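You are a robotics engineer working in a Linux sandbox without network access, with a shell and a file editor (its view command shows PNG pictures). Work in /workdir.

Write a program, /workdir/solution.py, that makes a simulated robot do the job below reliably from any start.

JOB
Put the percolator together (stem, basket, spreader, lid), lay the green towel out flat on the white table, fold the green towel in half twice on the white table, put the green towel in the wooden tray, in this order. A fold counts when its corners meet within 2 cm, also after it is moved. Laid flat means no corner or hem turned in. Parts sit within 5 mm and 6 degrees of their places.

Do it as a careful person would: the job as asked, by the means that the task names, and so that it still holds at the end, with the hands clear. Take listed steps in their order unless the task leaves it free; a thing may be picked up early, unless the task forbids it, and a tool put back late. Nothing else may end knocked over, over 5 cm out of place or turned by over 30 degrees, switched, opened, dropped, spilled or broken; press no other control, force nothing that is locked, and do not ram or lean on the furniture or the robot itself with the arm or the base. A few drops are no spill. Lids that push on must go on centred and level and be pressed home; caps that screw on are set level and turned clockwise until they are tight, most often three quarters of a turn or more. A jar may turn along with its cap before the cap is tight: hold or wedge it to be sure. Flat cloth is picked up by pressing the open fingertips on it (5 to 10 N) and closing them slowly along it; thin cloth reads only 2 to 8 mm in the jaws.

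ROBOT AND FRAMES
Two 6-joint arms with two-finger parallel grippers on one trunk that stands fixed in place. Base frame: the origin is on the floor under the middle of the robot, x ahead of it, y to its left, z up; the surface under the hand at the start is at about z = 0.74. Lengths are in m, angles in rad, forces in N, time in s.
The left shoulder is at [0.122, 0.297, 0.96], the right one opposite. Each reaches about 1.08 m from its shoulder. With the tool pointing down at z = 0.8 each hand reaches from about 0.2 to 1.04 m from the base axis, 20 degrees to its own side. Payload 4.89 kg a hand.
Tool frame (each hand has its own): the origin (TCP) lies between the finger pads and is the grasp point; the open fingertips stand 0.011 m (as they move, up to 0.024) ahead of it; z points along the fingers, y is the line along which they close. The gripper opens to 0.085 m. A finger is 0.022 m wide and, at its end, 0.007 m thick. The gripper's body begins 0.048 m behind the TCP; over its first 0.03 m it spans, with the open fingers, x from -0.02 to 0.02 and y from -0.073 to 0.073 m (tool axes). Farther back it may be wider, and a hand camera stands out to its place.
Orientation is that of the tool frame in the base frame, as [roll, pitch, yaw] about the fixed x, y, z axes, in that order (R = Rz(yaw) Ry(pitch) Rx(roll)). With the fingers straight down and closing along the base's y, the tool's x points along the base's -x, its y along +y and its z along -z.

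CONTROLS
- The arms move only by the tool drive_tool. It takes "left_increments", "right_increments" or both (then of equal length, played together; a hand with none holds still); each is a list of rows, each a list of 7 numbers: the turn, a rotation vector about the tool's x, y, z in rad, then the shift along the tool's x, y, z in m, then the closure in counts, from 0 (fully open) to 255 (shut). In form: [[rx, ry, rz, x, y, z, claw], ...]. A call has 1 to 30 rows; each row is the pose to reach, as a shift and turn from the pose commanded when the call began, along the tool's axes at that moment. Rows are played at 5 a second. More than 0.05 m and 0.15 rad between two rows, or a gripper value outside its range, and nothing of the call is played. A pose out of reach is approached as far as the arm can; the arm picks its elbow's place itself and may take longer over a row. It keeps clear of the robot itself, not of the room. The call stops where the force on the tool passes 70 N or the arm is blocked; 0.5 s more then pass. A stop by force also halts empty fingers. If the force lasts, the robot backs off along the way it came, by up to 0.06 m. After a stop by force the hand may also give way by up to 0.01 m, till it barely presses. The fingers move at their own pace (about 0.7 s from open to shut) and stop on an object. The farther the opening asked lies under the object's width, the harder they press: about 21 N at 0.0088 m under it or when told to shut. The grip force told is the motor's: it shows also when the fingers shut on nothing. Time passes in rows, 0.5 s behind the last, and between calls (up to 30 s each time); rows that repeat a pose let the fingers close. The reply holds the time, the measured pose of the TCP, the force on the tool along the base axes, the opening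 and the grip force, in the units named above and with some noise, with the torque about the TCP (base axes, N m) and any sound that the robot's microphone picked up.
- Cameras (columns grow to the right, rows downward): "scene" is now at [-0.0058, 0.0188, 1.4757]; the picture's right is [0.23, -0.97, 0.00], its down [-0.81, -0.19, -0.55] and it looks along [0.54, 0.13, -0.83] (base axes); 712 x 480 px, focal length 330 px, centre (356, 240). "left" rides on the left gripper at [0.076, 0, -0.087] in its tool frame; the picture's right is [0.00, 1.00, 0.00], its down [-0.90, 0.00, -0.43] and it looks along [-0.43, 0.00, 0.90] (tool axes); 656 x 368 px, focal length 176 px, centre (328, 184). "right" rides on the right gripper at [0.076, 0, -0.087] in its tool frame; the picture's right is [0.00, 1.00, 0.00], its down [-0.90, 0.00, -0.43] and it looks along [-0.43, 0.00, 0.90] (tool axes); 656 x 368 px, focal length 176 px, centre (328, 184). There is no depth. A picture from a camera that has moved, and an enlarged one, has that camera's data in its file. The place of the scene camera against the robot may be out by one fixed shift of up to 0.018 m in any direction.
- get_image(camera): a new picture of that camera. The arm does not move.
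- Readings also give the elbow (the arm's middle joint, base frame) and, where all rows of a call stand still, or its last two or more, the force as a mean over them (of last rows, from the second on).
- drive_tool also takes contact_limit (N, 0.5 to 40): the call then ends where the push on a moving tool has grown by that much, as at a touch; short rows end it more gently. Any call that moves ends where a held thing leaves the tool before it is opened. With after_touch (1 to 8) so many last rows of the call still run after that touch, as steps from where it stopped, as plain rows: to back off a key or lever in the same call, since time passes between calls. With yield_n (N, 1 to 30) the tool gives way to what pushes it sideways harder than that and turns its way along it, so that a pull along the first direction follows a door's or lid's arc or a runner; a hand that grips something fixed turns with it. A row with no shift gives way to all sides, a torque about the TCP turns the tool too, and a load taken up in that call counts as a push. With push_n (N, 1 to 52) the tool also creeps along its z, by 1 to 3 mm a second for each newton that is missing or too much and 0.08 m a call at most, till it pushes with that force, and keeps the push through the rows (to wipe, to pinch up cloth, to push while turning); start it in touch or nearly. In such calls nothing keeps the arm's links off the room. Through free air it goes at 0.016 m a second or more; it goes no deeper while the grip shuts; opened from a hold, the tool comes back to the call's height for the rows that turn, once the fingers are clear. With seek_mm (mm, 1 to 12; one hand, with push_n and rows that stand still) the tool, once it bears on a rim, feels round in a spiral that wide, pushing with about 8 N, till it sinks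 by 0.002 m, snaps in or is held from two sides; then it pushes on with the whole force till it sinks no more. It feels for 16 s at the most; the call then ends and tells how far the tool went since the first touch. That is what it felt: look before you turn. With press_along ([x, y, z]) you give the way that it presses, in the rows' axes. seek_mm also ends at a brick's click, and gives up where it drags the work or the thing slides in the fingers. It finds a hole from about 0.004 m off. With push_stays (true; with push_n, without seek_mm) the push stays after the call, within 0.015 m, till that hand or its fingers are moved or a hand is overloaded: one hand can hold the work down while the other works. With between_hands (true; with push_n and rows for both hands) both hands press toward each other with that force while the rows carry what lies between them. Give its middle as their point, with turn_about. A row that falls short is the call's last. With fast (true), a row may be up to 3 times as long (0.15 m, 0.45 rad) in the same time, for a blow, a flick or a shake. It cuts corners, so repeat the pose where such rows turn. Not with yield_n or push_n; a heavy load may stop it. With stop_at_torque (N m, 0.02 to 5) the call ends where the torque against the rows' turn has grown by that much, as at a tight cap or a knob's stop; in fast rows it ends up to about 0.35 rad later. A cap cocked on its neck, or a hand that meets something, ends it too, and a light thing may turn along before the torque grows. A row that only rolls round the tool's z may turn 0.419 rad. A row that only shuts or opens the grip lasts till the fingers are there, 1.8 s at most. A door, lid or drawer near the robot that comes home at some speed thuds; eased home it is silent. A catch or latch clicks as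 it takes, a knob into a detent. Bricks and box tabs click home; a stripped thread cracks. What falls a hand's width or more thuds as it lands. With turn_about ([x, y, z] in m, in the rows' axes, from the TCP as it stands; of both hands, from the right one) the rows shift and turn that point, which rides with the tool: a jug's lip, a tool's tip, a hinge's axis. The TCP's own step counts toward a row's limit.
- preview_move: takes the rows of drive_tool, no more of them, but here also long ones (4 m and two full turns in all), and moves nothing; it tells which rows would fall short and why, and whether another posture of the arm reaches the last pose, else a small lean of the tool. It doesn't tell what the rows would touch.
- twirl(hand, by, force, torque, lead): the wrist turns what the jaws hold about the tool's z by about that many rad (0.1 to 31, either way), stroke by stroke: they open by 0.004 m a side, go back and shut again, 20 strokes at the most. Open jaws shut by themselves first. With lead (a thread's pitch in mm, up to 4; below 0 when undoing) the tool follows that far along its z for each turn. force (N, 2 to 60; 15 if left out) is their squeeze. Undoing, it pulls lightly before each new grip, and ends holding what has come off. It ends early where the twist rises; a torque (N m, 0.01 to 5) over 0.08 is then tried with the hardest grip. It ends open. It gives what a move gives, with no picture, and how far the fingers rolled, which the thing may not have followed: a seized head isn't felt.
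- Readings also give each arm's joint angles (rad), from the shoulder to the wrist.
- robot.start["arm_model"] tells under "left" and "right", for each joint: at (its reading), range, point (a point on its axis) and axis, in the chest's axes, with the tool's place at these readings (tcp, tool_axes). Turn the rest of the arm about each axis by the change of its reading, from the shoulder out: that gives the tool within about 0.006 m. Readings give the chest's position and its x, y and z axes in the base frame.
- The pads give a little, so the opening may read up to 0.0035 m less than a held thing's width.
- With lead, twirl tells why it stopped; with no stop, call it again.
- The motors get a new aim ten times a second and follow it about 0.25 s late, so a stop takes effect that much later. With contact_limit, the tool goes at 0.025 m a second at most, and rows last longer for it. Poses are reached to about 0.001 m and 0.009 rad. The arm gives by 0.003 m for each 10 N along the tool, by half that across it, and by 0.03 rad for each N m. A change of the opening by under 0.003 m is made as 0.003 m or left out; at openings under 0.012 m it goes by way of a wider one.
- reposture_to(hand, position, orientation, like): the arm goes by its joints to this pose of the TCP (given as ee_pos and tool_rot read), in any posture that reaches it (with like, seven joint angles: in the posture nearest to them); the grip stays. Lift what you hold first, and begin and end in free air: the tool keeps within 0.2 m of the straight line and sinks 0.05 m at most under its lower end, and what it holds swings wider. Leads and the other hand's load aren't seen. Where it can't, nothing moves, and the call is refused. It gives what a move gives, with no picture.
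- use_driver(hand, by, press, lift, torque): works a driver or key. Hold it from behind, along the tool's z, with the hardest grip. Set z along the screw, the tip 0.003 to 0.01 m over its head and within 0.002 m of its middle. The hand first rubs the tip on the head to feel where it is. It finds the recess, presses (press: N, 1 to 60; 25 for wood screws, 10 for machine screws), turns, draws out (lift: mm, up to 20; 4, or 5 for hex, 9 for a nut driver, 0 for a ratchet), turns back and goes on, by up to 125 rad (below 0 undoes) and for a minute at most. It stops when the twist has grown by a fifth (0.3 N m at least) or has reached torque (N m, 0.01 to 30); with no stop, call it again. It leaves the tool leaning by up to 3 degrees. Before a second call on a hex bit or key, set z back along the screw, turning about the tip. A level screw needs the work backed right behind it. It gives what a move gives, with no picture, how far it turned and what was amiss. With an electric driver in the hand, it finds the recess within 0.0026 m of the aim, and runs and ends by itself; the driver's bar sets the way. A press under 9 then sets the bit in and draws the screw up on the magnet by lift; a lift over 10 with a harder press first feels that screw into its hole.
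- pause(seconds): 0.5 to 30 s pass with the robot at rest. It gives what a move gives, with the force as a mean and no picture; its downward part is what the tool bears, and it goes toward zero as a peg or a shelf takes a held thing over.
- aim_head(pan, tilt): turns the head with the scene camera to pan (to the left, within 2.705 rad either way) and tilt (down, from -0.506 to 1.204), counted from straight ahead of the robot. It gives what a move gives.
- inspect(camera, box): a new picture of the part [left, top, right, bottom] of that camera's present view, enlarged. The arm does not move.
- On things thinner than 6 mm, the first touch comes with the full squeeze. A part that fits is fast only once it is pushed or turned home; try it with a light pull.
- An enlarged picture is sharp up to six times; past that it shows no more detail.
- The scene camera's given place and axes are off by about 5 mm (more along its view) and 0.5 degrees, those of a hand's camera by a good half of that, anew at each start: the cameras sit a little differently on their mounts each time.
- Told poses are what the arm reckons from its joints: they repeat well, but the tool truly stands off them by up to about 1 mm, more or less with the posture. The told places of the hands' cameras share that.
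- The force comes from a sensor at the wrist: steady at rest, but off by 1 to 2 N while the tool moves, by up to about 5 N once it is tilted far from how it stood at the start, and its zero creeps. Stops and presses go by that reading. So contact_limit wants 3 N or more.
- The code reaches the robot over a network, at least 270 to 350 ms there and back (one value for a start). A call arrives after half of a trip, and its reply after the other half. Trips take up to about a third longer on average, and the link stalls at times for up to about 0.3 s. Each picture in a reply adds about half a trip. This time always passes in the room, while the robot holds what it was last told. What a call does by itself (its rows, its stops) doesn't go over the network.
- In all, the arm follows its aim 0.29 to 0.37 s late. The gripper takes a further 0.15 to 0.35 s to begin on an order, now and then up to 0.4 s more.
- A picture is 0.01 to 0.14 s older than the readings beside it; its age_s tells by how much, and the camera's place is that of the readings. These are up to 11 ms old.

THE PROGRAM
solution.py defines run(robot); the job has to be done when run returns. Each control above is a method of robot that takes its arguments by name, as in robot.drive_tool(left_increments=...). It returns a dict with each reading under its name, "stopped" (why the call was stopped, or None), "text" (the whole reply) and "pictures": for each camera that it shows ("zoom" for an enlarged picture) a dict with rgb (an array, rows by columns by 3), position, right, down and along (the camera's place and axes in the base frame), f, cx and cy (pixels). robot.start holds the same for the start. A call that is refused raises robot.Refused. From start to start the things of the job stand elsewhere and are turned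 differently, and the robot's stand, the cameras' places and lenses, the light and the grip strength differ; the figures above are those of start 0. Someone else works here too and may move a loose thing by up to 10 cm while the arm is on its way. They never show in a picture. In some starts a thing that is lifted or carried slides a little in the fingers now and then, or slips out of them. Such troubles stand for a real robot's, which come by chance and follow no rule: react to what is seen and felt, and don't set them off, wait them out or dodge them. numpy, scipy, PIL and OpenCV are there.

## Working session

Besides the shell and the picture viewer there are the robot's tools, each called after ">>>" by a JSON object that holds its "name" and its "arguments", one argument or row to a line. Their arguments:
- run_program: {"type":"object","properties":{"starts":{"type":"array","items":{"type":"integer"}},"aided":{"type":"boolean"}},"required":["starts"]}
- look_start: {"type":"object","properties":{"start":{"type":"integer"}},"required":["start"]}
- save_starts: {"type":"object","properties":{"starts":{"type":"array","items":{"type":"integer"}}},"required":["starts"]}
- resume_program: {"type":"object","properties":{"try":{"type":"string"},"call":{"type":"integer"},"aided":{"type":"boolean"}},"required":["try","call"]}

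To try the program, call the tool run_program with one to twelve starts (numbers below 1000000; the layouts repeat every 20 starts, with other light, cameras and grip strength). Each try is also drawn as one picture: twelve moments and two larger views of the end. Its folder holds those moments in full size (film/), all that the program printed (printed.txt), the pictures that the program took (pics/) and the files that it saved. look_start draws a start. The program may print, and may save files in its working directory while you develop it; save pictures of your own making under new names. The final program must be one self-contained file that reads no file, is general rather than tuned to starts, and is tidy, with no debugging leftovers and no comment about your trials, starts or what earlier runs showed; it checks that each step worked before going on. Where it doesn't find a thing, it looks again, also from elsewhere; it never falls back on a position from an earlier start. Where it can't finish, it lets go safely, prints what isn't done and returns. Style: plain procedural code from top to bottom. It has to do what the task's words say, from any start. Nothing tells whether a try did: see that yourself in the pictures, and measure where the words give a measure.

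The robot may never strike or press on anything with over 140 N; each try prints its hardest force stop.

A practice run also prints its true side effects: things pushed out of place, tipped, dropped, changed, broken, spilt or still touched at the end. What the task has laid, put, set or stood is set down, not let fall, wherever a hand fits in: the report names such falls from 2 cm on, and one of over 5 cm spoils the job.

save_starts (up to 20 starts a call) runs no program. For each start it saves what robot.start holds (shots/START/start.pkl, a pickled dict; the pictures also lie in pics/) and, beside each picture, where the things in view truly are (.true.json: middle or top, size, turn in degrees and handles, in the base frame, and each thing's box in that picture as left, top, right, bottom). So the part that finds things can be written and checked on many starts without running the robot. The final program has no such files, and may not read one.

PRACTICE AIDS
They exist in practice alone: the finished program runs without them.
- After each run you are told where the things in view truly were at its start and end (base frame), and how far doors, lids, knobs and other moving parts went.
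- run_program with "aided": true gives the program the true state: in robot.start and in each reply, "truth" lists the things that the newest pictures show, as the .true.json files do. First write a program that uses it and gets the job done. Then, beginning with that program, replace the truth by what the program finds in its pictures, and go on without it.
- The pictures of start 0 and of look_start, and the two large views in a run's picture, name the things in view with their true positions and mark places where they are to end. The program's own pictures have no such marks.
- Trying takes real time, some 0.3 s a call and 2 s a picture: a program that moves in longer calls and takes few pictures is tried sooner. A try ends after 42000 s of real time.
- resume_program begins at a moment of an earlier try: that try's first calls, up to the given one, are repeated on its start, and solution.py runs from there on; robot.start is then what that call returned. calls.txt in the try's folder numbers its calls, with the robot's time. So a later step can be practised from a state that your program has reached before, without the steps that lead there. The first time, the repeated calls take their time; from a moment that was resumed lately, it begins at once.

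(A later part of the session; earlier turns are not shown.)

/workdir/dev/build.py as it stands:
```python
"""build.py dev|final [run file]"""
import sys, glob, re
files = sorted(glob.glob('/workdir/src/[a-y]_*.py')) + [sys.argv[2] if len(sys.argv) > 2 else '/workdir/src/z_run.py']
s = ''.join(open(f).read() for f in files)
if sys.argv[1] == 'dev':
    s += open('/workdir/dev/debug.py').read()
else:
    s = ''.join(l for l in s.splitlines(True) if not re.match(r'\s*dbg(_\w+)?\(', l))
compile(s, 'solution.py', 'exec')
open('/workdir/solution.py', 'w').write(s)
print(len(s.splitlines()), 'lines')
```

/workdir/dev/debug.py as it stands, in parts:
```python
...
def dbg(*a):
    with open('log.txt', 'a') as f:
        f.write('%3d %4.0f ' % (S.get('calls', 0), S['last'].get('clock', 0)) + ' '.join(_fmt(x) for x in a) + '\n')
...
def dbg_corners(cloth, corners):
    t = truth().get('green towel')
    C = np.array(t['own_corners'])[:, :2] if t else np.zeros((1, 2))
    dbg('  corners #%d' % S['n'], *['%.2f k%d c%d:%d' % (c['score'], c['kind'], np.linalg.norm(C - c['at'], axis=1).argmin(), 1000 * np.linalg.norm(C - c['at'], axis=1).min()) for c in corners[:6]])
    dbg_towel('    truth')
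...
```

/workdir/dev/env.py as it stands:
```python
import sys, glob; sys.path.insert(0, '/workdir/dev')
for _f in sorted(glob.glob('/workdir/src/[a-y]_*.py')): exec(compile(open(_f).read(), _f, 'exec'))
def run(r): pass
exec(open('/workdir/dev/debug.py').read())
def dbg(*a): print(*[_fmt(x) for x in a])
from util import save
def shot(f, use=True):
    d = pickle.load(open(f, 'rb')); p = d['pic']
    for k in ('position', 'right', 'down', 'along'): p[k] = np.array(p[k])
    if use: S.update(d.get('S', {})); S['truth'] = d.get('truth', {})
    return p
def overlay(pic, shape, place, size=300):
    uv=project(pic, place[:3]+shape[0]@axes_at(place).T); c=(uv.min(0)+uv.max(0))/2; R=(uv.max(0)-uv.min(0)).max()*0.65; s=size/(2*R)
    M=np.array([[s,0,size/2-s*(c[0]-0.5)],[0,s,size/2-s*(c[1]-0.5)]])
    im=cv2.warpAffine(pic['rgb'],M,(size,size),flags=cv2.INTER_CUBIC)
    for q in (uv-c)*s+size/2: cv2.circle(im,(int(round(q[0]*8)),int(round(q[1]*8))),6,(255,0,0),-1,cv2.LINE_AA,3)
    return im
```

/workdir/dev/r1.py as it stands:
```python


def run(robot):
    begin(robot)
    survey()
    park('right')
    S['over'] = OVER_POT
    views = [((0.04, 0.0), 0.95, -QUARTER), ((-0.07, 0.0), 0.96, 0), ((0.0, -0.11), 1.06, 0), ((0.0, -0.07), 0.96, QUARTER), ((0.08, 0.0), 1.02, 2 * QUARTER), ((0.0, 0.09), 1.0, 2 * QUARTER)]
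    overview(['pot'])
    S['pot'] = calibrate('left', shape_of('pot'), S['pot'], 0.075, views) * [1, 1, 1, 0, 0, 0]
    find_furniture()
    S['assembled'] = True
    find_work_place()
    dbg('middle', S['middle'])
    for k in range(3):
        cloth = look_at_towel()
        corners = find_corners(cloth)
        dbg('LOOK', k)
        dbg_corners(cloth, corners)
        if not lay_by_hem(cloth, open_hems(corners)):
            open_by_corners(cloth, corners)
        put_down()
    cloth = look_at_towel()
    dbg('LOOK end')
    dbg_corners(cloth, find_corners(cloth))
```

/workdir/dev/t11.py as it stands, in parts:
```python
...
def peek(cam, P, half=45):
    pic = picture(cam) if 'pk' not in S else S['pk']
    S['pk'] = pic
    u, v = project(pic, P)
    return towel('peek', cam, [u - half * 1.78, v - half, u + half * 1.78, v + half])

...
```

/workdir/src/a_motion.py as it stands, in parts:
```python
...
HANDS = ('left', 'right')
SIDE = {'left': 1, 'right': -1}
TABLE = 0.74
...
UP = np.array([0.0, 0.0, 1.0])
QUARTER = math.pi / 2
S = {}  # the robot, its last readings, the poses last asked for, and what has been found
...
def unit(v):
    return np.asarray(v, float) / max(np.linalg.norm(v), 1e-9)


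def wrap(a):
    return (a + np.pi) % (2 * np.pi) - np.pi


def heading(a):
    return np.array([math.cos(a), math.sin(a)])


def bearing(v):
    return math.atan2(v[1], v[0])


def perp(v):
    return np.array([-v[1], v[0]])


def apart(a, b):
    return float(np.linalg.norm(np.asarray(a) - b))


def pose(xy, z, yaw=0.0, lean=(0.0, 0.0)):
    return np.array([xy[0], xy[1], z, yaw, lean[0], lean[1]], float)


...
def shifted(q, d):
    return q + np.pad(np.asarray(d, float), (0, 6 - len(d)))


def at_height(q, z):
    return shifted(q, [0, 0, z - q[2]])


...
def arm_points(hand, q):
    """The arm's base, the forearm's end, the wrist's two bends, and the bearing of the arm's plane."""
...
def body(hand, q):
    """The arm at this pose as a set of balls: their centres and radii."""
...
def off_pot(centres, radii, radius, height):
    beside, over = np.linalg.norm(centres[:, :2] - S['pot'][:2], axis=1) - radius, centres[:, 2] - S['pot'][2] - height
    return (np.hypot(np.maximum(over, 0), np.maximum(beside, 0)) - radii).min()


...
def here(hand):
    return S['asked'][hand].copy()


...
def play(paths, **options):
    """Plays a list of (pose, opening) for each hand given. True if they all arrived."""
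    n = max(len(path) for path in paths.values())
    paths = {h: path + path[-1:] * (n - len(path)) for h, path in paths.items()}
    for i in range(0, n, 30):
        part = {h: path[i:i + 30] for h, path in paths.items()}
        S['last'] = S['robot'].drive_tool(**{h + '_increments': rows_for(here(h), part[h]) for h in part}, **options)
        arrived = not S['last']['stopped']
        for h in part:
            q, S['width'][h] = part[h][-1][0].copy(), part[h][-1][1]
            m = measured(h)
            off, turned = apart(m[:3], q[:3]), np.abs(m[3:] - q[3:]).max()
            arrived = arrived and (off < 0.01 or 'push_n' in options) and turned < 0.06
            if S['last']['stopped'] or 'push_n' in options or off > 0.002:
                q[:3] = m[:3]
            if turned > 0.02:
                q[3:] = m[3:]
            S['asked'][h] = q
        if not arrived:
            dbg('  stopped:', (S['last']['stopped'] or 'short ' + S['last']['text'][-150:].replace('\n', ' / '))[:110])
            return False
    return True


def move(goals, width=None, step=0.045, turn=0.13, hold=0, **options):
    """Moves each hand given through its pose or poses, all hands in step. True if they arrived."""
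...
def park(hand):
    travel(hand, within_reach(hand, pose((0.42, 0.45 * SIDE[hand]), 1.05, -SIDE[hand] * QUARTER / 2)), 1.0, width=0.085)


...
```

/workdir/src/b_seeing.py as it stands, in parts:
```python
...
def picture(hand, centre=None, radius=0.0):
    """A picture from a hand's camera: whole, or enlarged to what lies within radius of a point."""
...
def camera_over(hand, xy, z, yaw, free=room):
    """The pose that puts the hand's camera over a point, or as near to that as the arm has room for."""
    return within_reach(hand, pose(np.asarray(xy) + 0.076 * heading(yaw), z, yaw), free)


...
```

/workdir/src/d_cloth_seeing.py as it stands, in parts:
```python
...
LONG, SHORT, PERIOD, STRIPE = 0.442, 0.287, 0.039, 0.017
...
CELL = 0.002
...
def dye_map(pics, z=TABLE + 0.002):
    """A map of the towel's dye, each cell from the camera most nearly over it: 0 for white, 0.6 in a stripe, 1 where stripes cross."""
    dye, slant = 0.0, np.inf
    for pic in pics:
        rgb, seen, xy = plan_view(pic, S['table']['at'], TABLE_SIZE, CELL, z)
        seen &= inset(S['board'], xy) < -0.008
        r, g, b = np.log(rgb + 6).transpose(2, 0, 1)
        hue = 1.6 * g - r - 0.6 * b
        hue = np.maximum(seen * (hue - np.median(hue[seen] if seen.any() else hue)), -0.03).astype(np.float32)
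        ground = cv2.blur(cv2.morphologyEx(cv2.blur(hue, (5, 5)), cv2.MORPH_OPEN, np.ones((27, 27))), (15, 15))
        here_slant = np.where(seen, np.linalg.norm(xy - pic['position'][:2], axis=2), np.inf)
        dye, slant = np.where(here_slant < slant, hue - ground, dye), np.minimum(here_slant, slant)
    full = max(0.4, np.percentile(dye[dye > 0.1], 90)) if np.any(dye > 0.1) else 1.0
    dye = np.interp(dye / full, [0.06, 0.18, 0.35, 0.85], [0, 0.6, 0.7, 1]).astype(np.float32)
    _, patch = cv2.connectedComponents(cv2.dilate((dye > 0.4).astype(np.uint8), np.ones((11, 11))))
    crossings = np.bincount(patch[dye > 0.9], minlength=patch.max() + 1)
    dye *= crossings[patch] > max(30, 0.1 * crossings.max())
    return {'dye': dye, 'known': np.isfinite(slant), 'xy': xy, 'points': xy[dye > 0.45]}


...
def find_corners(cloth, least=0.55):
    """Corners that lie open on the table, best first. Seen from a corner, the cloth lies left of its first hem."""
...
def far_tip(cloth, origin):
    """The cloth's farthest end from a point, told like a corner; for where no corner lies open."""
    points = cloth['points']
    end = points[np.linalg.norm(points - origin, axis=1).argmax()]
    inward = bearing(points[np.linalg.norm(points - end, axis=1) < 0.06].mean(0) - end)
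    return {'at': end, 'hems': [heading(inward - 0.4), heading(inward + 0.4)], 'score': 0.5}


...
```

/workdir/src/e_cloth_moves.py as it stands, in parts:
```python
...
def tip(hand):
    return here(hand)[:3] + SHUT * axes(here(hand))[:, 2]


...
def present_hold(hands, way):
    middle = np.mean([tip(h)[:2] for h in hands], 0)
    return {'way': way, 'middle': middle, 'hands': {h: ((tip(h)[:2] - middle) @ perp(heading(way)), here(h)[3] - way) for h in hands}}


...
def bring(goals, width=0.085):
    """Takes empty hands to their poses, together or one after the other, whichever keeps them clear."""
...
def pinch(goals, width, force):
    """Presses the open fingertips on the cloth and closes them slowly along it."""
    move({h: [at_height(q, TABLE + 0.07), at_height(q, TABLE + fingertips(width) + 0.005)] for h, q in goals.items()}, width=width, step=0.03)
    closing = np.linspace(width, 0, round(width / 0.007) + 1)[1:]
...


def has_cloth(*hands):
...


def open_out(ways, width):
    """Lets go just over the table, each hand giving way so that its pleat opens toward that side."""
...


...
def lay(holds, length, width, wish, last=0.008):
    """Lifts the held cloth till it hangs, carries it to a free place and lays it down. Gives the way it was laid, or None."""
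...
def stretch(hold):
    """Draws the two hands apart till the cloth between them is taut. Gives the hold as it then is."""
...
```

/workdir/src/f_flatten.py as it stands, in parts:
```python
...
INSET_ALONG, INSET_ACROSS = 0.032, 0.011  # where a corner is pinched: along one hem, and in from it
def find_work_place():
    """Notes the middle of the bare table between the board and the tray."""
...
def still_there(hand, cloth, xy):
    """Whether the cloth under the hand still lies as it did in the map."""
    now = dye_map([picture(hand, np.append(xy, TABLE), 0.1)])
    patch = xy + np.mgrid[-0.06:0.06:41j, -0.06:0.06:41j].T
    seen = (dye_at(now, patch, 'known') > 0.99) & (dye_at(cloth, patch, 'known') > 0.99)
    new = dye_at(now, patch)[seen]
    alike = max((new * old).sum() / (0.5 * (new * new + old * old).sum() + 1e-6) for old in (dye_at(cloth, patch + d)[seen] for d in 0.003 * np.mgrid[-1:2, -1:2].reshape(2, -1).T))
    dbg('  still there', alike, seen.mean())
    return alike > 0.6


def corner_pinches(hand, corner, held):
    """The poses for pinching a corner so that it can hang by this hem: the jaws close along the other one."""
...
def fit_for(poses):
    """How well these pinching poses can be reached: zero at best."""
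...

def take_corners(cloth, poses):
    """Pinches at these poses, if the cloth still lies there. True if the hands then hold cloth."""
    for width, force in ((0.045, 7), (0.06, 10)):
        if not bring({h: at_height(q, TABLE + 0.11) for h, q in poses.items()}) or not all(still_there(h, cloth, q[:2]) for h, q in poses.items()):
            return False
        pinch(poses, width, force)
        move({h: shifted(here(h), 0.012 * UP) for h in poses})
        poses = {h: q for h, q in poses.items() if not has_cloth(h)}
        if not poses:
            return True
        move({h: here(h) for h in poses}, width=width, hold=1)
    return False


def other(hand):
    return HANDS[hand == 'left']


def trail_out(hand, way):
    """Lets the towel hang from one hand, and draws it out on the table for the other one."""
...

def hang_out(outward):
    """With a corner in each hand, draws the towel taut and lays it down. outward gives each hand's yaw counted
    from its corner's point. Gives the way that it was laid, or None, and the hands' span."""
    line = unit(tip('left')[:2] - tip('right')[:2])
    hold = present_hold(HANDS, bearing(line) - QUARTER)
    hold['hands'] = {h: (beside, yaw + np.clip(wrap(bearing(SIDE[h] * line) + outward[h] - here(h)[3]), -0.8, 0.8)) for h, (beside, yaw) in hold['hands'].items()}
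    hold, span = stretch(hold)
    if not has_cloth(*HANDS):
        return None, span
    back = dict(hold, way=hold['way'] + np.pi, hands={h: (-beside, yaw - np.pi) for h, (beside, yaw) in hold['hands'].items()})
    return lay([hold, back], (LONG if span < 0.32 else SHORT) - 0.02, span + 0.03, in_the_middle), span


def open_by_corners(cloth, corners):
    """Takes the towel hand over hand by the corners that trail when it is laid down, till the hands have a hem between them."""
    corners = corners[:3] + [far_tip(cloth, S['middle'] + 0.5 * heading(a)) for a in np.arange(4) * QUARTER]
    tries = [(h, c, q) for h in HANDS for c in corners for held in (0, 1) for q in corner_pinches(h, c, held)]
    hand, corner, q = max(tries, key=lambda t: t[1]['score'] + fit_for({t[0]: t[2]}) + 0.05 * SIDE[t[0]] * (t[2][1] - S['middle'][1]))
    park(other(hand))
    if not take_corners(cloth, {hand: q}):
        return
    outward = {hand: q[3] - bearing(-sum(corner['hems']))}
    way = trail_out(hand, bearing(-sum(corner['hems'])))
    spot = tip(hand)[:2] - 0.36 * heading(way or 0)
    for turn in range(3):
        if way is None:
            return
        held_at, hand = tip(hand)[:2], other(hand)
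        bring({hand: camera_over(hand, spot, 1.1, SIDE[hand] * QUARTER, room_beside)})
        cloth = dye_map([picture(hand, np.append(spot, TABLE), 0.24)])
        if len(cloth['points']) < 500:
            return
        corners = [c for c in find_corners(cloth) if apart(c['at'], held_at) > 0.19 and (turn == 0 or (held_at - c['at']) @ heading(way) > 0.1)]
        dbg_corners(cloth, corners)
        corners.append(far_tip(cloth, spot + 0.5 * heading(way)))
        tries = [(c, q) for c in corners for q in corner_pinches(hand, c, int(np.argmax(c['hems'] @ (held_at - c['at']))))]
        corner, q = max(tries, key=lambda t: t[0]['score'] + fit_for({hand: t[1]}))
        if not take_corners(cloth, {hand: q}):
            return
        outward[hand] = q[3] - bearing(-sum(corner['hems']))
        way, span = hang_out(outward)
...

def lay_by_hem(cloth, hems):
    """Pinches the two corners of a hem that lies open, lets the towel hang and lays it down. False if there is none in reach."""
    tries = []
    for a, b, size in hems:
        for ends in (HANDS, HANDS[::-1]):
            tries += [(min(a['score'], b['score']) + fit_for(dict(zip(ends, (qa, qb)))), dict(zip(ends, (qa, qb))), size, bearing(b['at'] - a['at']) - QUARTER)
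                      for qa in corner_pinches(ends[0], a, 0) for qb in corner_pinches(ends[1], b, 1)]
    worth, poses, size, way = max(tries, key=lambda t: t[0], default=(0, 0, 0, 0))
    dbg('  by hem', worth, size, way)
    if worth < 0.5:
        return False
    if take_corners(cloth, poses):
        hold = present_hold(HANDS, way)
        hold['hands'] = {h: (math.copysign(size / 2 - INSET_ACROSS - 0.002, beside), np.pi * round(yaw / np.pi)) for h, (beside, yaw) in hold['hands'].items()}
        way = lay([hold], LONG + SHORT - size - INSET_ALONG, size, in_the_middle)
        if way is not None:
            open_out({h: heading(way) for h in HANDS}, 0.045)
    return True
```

View /tmp/m.png

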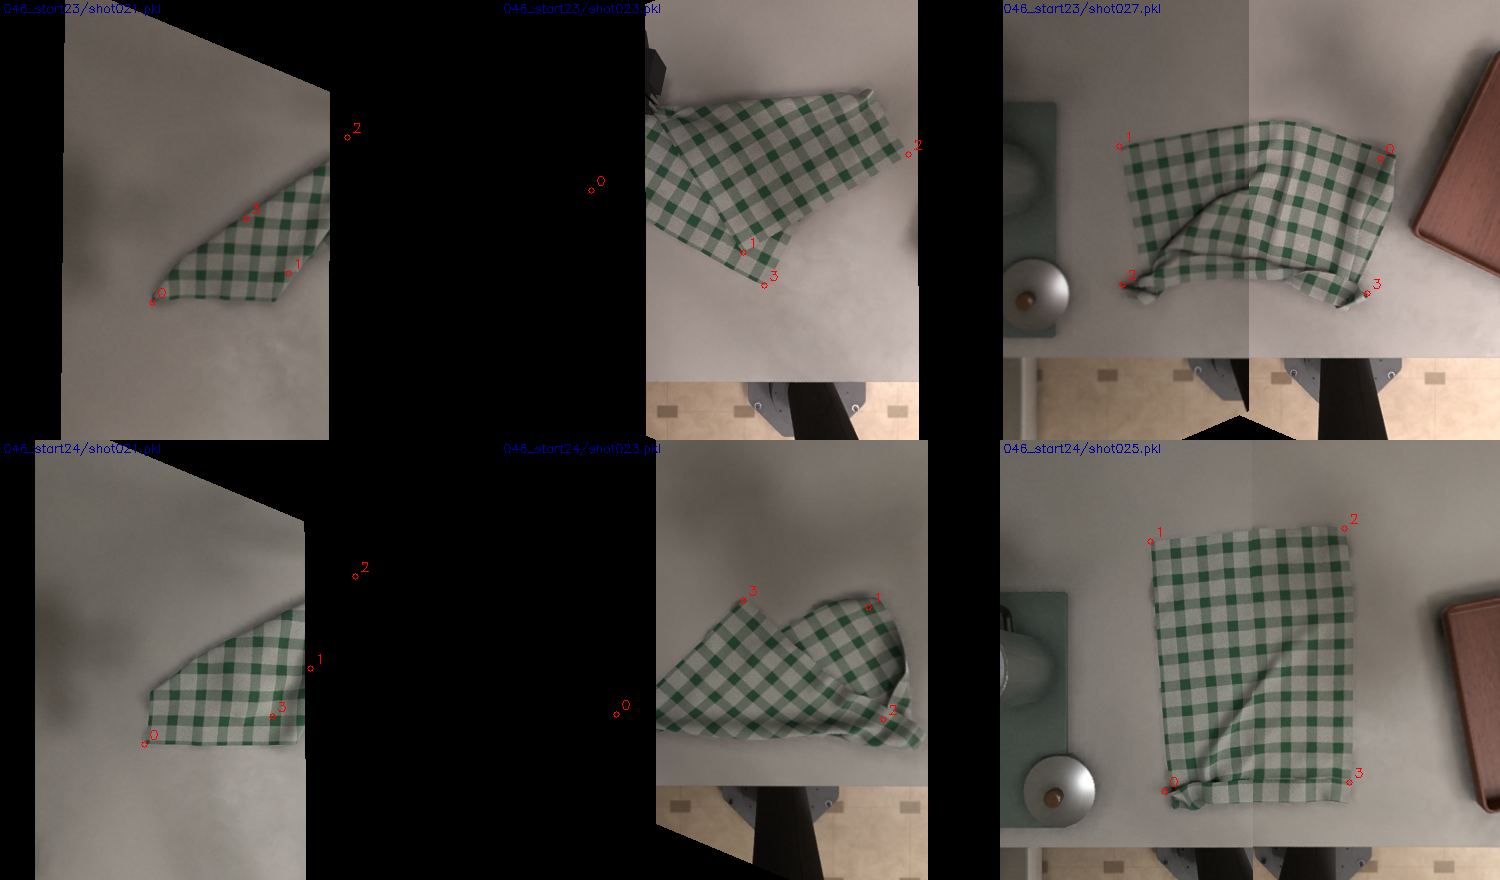

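```bash
cd /workdir && cat > /tmp/t.py <<'E'
exec(open('/workdir/dev/env.py').read())
def parts(hand,q):
    base, end, _, wrist, swing = arm_points(hand, q)
    centres, radii = body(hand, q)
    u = heading(S['table']['turn'])
    along_edges = (centres[:, :2] - S['table']['at']) @ np.array([u, perp(u)]).T
    walls = (S['table']['size'] / 2 + 0.005 - along_edges - radii[:, None]).min()
    near = apart(wrist[:2], base[:2]) - np.interp(q[2], [0.8, 0.95], [0.275, 0.225])
    pot = off_pot(centres, radii, 0.07, 0.165)
    return np.array([walls, pot, near, 0.82 - apart(end, base), 0.2 * (3.05 - abs(q[3] - swing))])
p=shot('runs/046_start24/shot028.pkl'); S['assembled']=True; S['last']={}
S['asked']={'right':pose([0.8165,-0.0866],0.777,-1.44),'left':pose([0.7929,0.1816],0.778,1.6586)}
find_work_place()
way=0.087; size=SHORT
hold = present_hold(HANDS, way)
hold['hands'] = {h: (math.copysign(size / 2 - INSET_ACROSS - 0.002, beside), np.pi * round(yaw / np.pi)) for h, (beside, yaw) in hold['hands'].items()}
print(hold)
E
python3 /tmp/t.py
```

```text
{'way': 0.087, 'middle': array([0.8047, 0.0475]), 'hands': {'left': (0.13049999999999998, 3.141592653589793), 'right': (-0.13049999999999998, 0.0)}}
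```

```bash
cd /workdir && python3 - <<'E'
s=open('src/f_flatten.py').read()
a=s.index("def take_corners"); b=s.index("def other(hand)")
s=s[:a]+'''def take_corners(poses, cloth=None):
    """Pinches at these poses; with a map, only if the cloth still lies so. True if the hands then hold cloth."""
    for width, force in ((0.045, 7), (0.06, 10)):
        if not bring({h: at_height(q, TABLE + 0.11) for h, q in poses.items()}):
            return False
        if cloth and not all(still_there(h, cloth, q[:2]) for h, q in poses.items()):
            return False
        pinch(poses, width, force)
        move({h: shifted(here(h), 0.012 * UP) for h in poses})
        poses, cloth = {h: q for h, q in poses.items() if not has_cloth(h)}, None
        if not poses:
            return True
        move({h: here(h) for h in poses}, width=width, hold=1)
    return False


'''+s[b:]
a=s.index("def hang_out"); b=s.index("def lay_by_hem")
s=s[:a]+'''def hang_out(outward):
    """With a corner in each hand, draws the towel taut and lays it down. outward gives each hand's yaw counted
    from its corner's point. Gives the way that it was laid, or None."""
    line = unit(tip('left')[:2] - tip('right')[:2])
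    hold = present_hold(HANDS, bearing(line) - QUARTER)
    hold['hands'] = {h: (beside, yaw + np.clip(wrap(bearing(SIDE[h] * line) + outward[h] - here(h)[3]), -0.8, 0.8)) for h, (beside, yaw) in hold['hands'].items()}
    hold, span = stretch(hold)
    if not has_cloth(*HANDS):
        return None
    back = dict(hold, way=hold['way'] + np.pi, hands={h: (-beside, yaw - np.pi) for h, (beside, yaw) in hold['hands'].items()})
    return lay([hold, back], (LONG if span < 0.32 else SHORT) - 0.02, span + 0.03, in_the_middle)


def open_by_corners(cloth, corners):
    """Takes the towel hand over hand. Drawn out by any point, it trails a corner; laid down by these two, it trails that corner's neighbours."""
    corners = corners[:3] + [far_tip(cloth, S['middle'] + 0.5 * heading(a)) for a in np.arange(4) * QUARTER]
    tries = [(h, c, q) for h in HANDS for c in corners for held in (0, 1) for q in corner_pinches(h, c, held)]
    hand, corner, q = max(tries, key=lambda t: t[1]['score'] + fit_for({t[0]: t[2]}) + 0.05 * SIDE[t[0]] * (t[2][1] - S['middle'][1]))
    park(other(hand))
    outward = {hand: q[3] - bearing(-sum(corner['hems']))}
    way = trail_out(hand, bearing(-sum(corner['hems']))) if take_corners({hand: q}) else None
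    for last in (False, True):
        if way is None:
            return
        held, hand = tip(hand)[:2], other(hand)
        spot = (held + tip(hand)[:2]) / 2 - 0.16 * heading(way) if last else held - 0.36 * heading(way)
        if last:
            open_out({hand: heading(way)}, 0.045)
        bring({hand: camera_over(hand, spot, 1.1, SIDE[hand] * QUARTER, room_beside)})
        cloth = dye_map([picture(hand, np.append(spot, TABLE), 0.24)])
        if len(cloth['points']) < 500:
            return
        end = far_tip(cloth, spot + 2 * heading(way) if last else held)
        corners = [c for c in find_corners(cloth) if apart(c['at'], end['at']) < 0.025 or last and (held - c['at']) @ heading(way) > 0.1 and apart(c['at'], held) > 0.19]
        dbg_corners(cloth, corners + [end])
        tries = [(c, q) for c in corners + [end] for q in corner_pinches(hand, c, int(np.argmax(c['hems'] @ (held - c['at']))))]
        corner, q = max(tries, key=lambda t: t[0]['score'] + fit_for({hand: t[1]}))
        outward[hand] = q[3] - bearing(-sum(corner['hems']))
        way = hang_out(outward) if take_corners({hand: q}) else None
    if way is not None:
        open_out({h: heading(way) for h in HANDS}, 0.045)


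'''+s[b:]
s=s.replace("take_corners(cloth, poses):","take_corners(poses, cloth):").replace("np.pi * round(yaw / np.pi))","np.pi * (yaw // np.pi) + QUARTER)")
s=s.replace("    if worth < 0.5:\n","    if worth < 0.5 or cloth['spread'] < 0.58:\n").replace("dbg('  by hem', worth, size, way)","dbg('  by hem', worth, size, way, 'spread', cloth['spread'])")
s=s.replace("return alike > 0.6","return alike > 0.75")
open('src/f_flatten.py','w').write(s)
s=open('src/d_cloth_seeing.py').read()
s=s.replace("""    return {'dye': dye, 'known': np.isfinite(slant), 'xy': xy, 'points': xy[dye > 0.45]}""","""    covered = cv2.morphologyEx((dye > 0.35).astype(np.uint8), cv2.MORPH_CLOSE, cv2.getStructuringElement(cv2.MORPH_ELLIPSE, (19, 19)))
    return {'dye': dye, 'known': np.isfinite(slant), 'xy': xy, 'points': xy[dye > 0.45], 'spread': covered.sum() * CELL ** 2 / (LONG * SHORT)}""")
open('src/d_cloth_seeing.py','w').write(s)
s=open('src/a_motion.py').read()
s=s.replace("""'short ' + S['last']['text'][-150:].replace('\\n', ' / '))[:110])""","""'short ' + S['last']['text'][:300].replace('\\n', ' / '))[:110 if S['last']['stopped'] else 300])""")
open('src/a_motion.py','w').write(s)
E
sed -i 's/for k in range(3):/for k in range(3):/' dev/r1.py; python3 dev/build.py dev dev/r1.py; cat > dev/tlog.sh <<'E'
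#!/bin/bash
# tlog.sh NNN [pattern to drop]
for d in /workdir/runs/$1_start*; do echo "== ${d##*/}"; sed -n '/middle/,$p' $d/log.txt | grep -v "hanging\|slack\|peek.. taut\|force on the tool changed\|${2:-XXXX}" | sed 's/ d01,02,03,12,13,23//' | cut -c1-${3:-170}; done
E
chmod +x dev/tlog.sh
```

```text
1263 lines
```

>>> {"name": "run_program", "arguments": {
  "starts": [21,23,24,27,28,31],
  "aided": true
}}

```text
start 21: the program ran to its end; ended at 379 s after 153 calls; force stops 0; side effects: none; picture: runs/047_start21/film.png
truly, at the start (base frame, m): pump stem middle [0.67, 0.492, 0.808], turned -123.0 degrees; coffee basket middle [0.478, 0.463, 0.769], turned -90.0 degrees; spreader disc middle [0.357, 0.5, 0.757], turned -170.0 degrees; percolator lid middle [0.368, 0.299, 0.767], turned -168.0 degrees; green towel middle [0.541, 0.105, 0.757], its own corners [[0.518, 0.231, 0.741], [0.453, 0.134, 0.741], [0.621, 0.044, 0.741], [0.587, 0.223, 0.741]], 31% lying open; white table top [0.675, -0.005, 0.74], turned -90.0 degrees; linen tray top [0.532, -0.443, 0.745], turned -90.0 degrees; percolator pot middle [0.546, 0.335, 0.814], turned -90.0 degrees; draining board middle [0.475, 0.395, 0.744], turned -90.0 degrees
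truly, at the end (base frame, m): pump stem middle [0.67, 0.492, 0.808], turned -123.0 degrees; coffee basket middle [0.478, 0.463, 0.769], turned -90.0 degrees; spreader disc middle [0.357, 0.5, 0.757], turned -170.0 degrees; percolator lid middle [0.368, 0.299, 0.767], turned -168.0 degrees; green towel middle [0.519, -0.045, 0.742], its own corners [[0.733, -0.214, 0.743], [0.32, -0.134, 0.741], [0.304, 0.119, 0.741], [0.725, 0.055, 0.741]], 95% lying open; white table top [0.675, -0.005, 0.74], turned -90.0 degrees; linen tray top [0.532, -0.443, 0.745], turned -90.0 degrees; percolator pot middle [0.546, 0.335, 0.814], turned -90.0 degrees; wooden tray middle [0.532, -0.443, 0.754], turned -90.0 degrees; draining board middle [0.475, 0.395, 0.744], turned -90.0 degrees

start 23: the program ran to its end; ended at 278 s after 117 calls; force stops 0; side effects: none; picture: runs/047_start23/film.png
truly, at the start (base frame, m): pump stem middle [0.713, 0.704, 0.811], turned 17.0 degrees; coffee basket middle [0.579, 0.681, 0.769], turned -165.0 degrees; spreader disc middle [0.425, 0.707, 0.757], turned 50.0 degrees; percolator lid middle [0.468, 0.497, 0.767], turned 98.0 degrees; green towel middle [0.641, 0.305, 0.757], its own corners [[0.618, 0.431, 0.741], [0.553, 0.334, 0.741], [0.721, 0.244, 0.741], [0.687, 0.423, 0.741]], 31% lying open; white table top [0.775, 0.195, 0.74], turned -90.0 degrees; linen tray top [0.643, -0.222, 0.745], turned -116.0 degrees; percolator pot middle [0.646, 0.535, 0.814], turned -90.0 degrees; draining board middle [0.575, 0.595, 0.744], turned -90.0 degrees
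truly, at the end (base frame, m): pump stem middle [0.713, 0.704, 0.811], turned 17.0 degrees; coffee basket middle [0.579, 0.681, 0.769], turned -165.0 degrees; spreader disc middle [0.425, 0.707, 0.757], turned 50.0 degrees; percolator lid middle [0.468, 0.497, 0.767], turned 98.0 degrees; green towel middle [0.641, 0.196, 0.742], its own corners [[0.783, 0.418, 0.745], [0.745, -0.012, 0.741], [0.499, -0.035, 0.744], [0.515, 0.404, 0.741]], 97% lying open; white table top [0.775, 0.195, 0.74], turned -90.0 degrees; linen tray top [0.643, -0.222, 0.745], turned -116.0 degrees; percolator pot middle [0.646, 0.535, 0.814], turned -90.0 degrees; wooden tray middle [0.643, -0.222, 0.754], turned -116.0 degrees; draining board middle [0.575, 0.595, 0.744], turned -90.0 degrees

start 24: the program ran to its end; ended at 277 s after 119 calls; force stops 0; side effects: none; picture: runs/047_start24/film.png
truly, at the start (base frame, m): pump stem middle [0.718, 0.541, 0.811], turned 51.0 degrees; coffee basket middle [0.571, 0.498, 0.769], turned 19.0 degrees; spreader disc middle [0.436, 0.52, 0.757], turned -17.0 degrees; percolator lid middle [0.458, 0.327, 0.767], turned -175.0 degrees; green towel middle [0.641, 0.155, 0.757], its own corners [[0.618, 0.281, 0.741], [0.553, 0.184, 0.741], [0.721, 0.094, 0.741], [0.687, 0.273, 0.741]], 31% lying open; white table top [0.775, 0.045, 0.74], turned -90.0 degrees; linen tray top [0.597, -0.373, 0.745], turned -79.0 degrees; percolator pot middle [0.646, 0.385, 0.814], turned -90.0 degrees; draining board middle [0.575, 0.445, 0.744], turned -90.0 degrees
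truly, at the end (base frame, m): pump stem middle [0.718, 0.541, 0.811], turned 51.0 degrees; coffee basket middle [0.571, 0.498, 0.769], turned 19.0 degrees; spreader disc middle [0.436, 0.52, 0.757], turned -17.0 degrees; percolator lid middle [0.458, 0.327, 0.767], turned -175.0 degrees; green towel middle [0.632, -0.006, 0.742], its own corners [[0.414, 0.146, 0.741], [0.857, 0.138, 0.743], [0.857, -0.159, 0.741], [0.419, -0.131, 0.741]], 99% lying open; white table top [0.775, 0.045, 0.74], turned -90.0 degrees; linen tray top [0.597, -0.373, 0.745], turned -79.0 degrees; percolator pot middle [0.646, 0.385, 0.814], turned -90.0 degrees; draining board middle [0.575, 0.445, 0.744], turned -90.0 degrees; wooden tray middle [0.597, -0.373, 0.754], turned -79.0 degrees

start 27: the program ran to its end; ended at 299 s after 119 calls; force stops 0; side effects: none; picture: runs/047_start27/film.png
truly, at the start (base frame, m): pump stem middle [0.618, 0.629, 0.811], turned 64.0 degrees; coffee basket middle [0.478, 0.613, 0.769], turned -90.0 degrees; spreader disc middle [0.349, 0.668, 0.757], turned 135.0 degrees; percolator lid middle [0.344, 0.436, 0.767], turned 95.0 degrees; green towel middle [0.541, 0.255, 0.757], its own corners [[0.518, 0.381, 0.741], [0.453, 0.284, 0.741], [0.621, 0.194, 0.741], [0.587, 0.373, 0.741]], 31% lying open; white table top [0.675, 0.145, 0.74], turned -90.0 degrees; linen tray top [0.503, -0.29, 0.745], turned -83.0 degrees; percolator pot middle [0.546, 0.485, 0.814], turned -90.0 degrees; draining board middle [0.475, 0.545, 0.744], turned -90.0 degrees
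truly, at the end (base frame, m): pump stem middle [0.618, 0.629, 0.811], turned 64.0 degrees; coffee basket middle [0.478, 0.613, 0.769], turned -90.0 degrees; spreader disc middle [0.349, 0.668, 0.757], turned 135.0 degrees; percolator lid middle [0.344, 0.436, 0.767], turned 95.0 degrees; green towel middle [0.642, 0.135, 0.742], its own corners [[0.826, 0.282, 0.741], [0.417, 0.276, 0.741], [0.419, -0.017, 0.745], [0.858, 0.013, 0.748]], 96% lying open; white table top [0.675, 0.145, 0.74], turned -90.0 degrees; linen tray top [0.503, -0.29, 0.745], turned -83.0 degrees; percolator pot middle [0.546, 0.485, 0.814], turned -90.0 degrees; wooden tray middle [0.503, -0.29, 0.754], turned -83.0 degrees; draining board middle [0.475, 0.545, 0.744], turned -90.0 degrees

start 28: the program ran to its end; ended at 281 s after 121 calls; force stops 0; side effects: none; picture: runs/047_start28/film.png
truly, at the start (base frame, m): pump stem middle [0.787, 0.689, 0.811], turned 74.0 degrees; coffee basket middle [0.643, 0.685, 0.769], turned 94.0 degrees; spreader disc middle [0.496, 0.708, 0.757], turned -25.0 degrees; percolator lid middle [0.466, 0.507, 0.767], turned -52.0 degrees; green towel middle [0.691, 0.305, 0.757], its own corners [[0.668, 0.431, 0.741], [0.603, 0.334, 0.741], [0.771, 0.244, 0.741], [0.737, 0.423, 0.741]], 31% lying open; white table top [0.825, 0.195, 0.74], turned -90.0 degrees; linen tray top [0.609, -0.187, 0.745], turned -79.0 degrees; percolator pot middle [0.696, 0.535, 0.814], turned -90.0 degrees; draining board middle [0.625, 0.595, 0.744], turned -90.0 degrees; wooden tray middle [0.609, -0.187, 0.754], turned -79.0 degrees
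truly, at the end (base frame, m): pump stem middle [0.787, 0.689, 0.811], turned 74.0 degrees; coffee basket middle [0.643, 0.685, 0.769], turned 94.0 degrees; spreader disc middle [0.496, 0.708, 0.757], turned -25.0 degrees; percolator lid middle [0.466, 0.507, 0.767], turned -52.0 degrees; green towel middle [0.657, 0.16, 0.741], its own corners [[0.882, 0.011, 0.742], [0.438, 0.015, 0.741], [0.436, 0.304, 0.741], [0.881, 0.308, 0.744]], 99% lying open; white table top [0.825, 0.195, 0.74], turned -90.0 degrees; linen tray top [0.609, -0.187, 0.745], turned -79.0 degrees; percolator pot middle [0.696, 0.535, 0.814], turned -90.0 degrees; draining board middle [0.625, 0.595, 0.744], turned -90.0 degrees; wooden tray middle [0.609, -0.187, 0.754], turned -79.0 degrees

start 31: the program ran to its end; ended at 286 s after 119 calls; force stops 0; side effects: none; picture: runs/047_start31/film.png
truly, at the start (base frame, m): pump stem middle [0.588, 0.564, 0.811], turned 146.0 degrees; coffee basket middle [0.442, 0.565, 0.769], turned -5.0 degrees; spreader disc middle [0.322, 0.584, 0.755], turned 170.0 degrees; percolator lid middle [0.329, 0.338, 0.767], turned 93.0 degrees; green towel middle [0.491, 0.155, 0.757], its own corners [[0.467, 0.282, 0.741], [0.403, 0.184, 0.741], [0.571, 0.094, 0.741], [0.537, 0.273, 0.741]], 31% lying open; white table top [0.625, 0.045, 0.74], turned -90.0 degrees; linen tray top [0.472, -0.373, 0.745], turned -104.0 degrees; percolator pot middle [0.495, 0.385, 0.814], turned -90.0 degrees; draining board middle [0.425, 0.445, 0.744], turned -90.0 degrees
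truly, at the end (base frame, m): pump stem middle [0.588, 0.564, 0.811], turned 146.0 degrees; coffee basket middle [0.442, 0.565, 0.769], turned -5.0 degrees; spreader disc middle [0.322, 0.584, 0.755], turned 170.0 degrees; percolator lid middle [0.329, 0.338, 0.767], turned 93.0 degrees; green towel middle [0.532, 0.039, 0.742], its own corners [[0.757, -0.111, 0.743], [0.309, -0.098, 0.741], [0.306, 0.189, 0.741], [0.744, 0.165, 0.741]], 99% lying open; white table top [0.625, 0.045, 0.74], turned -90.0 degrees; linen tray top [0.472, -0.373, 0.745], turned -104.0 degrees; percolator pot middle [0.495, 0.385, 0.814], turned -90.0 degrees; wooden tray middle [0.472, -0.373, 0.754], turned -104.0 degrees; draining board middle [0.425, 0.445, 0.744], turned -90.0 degrees
```

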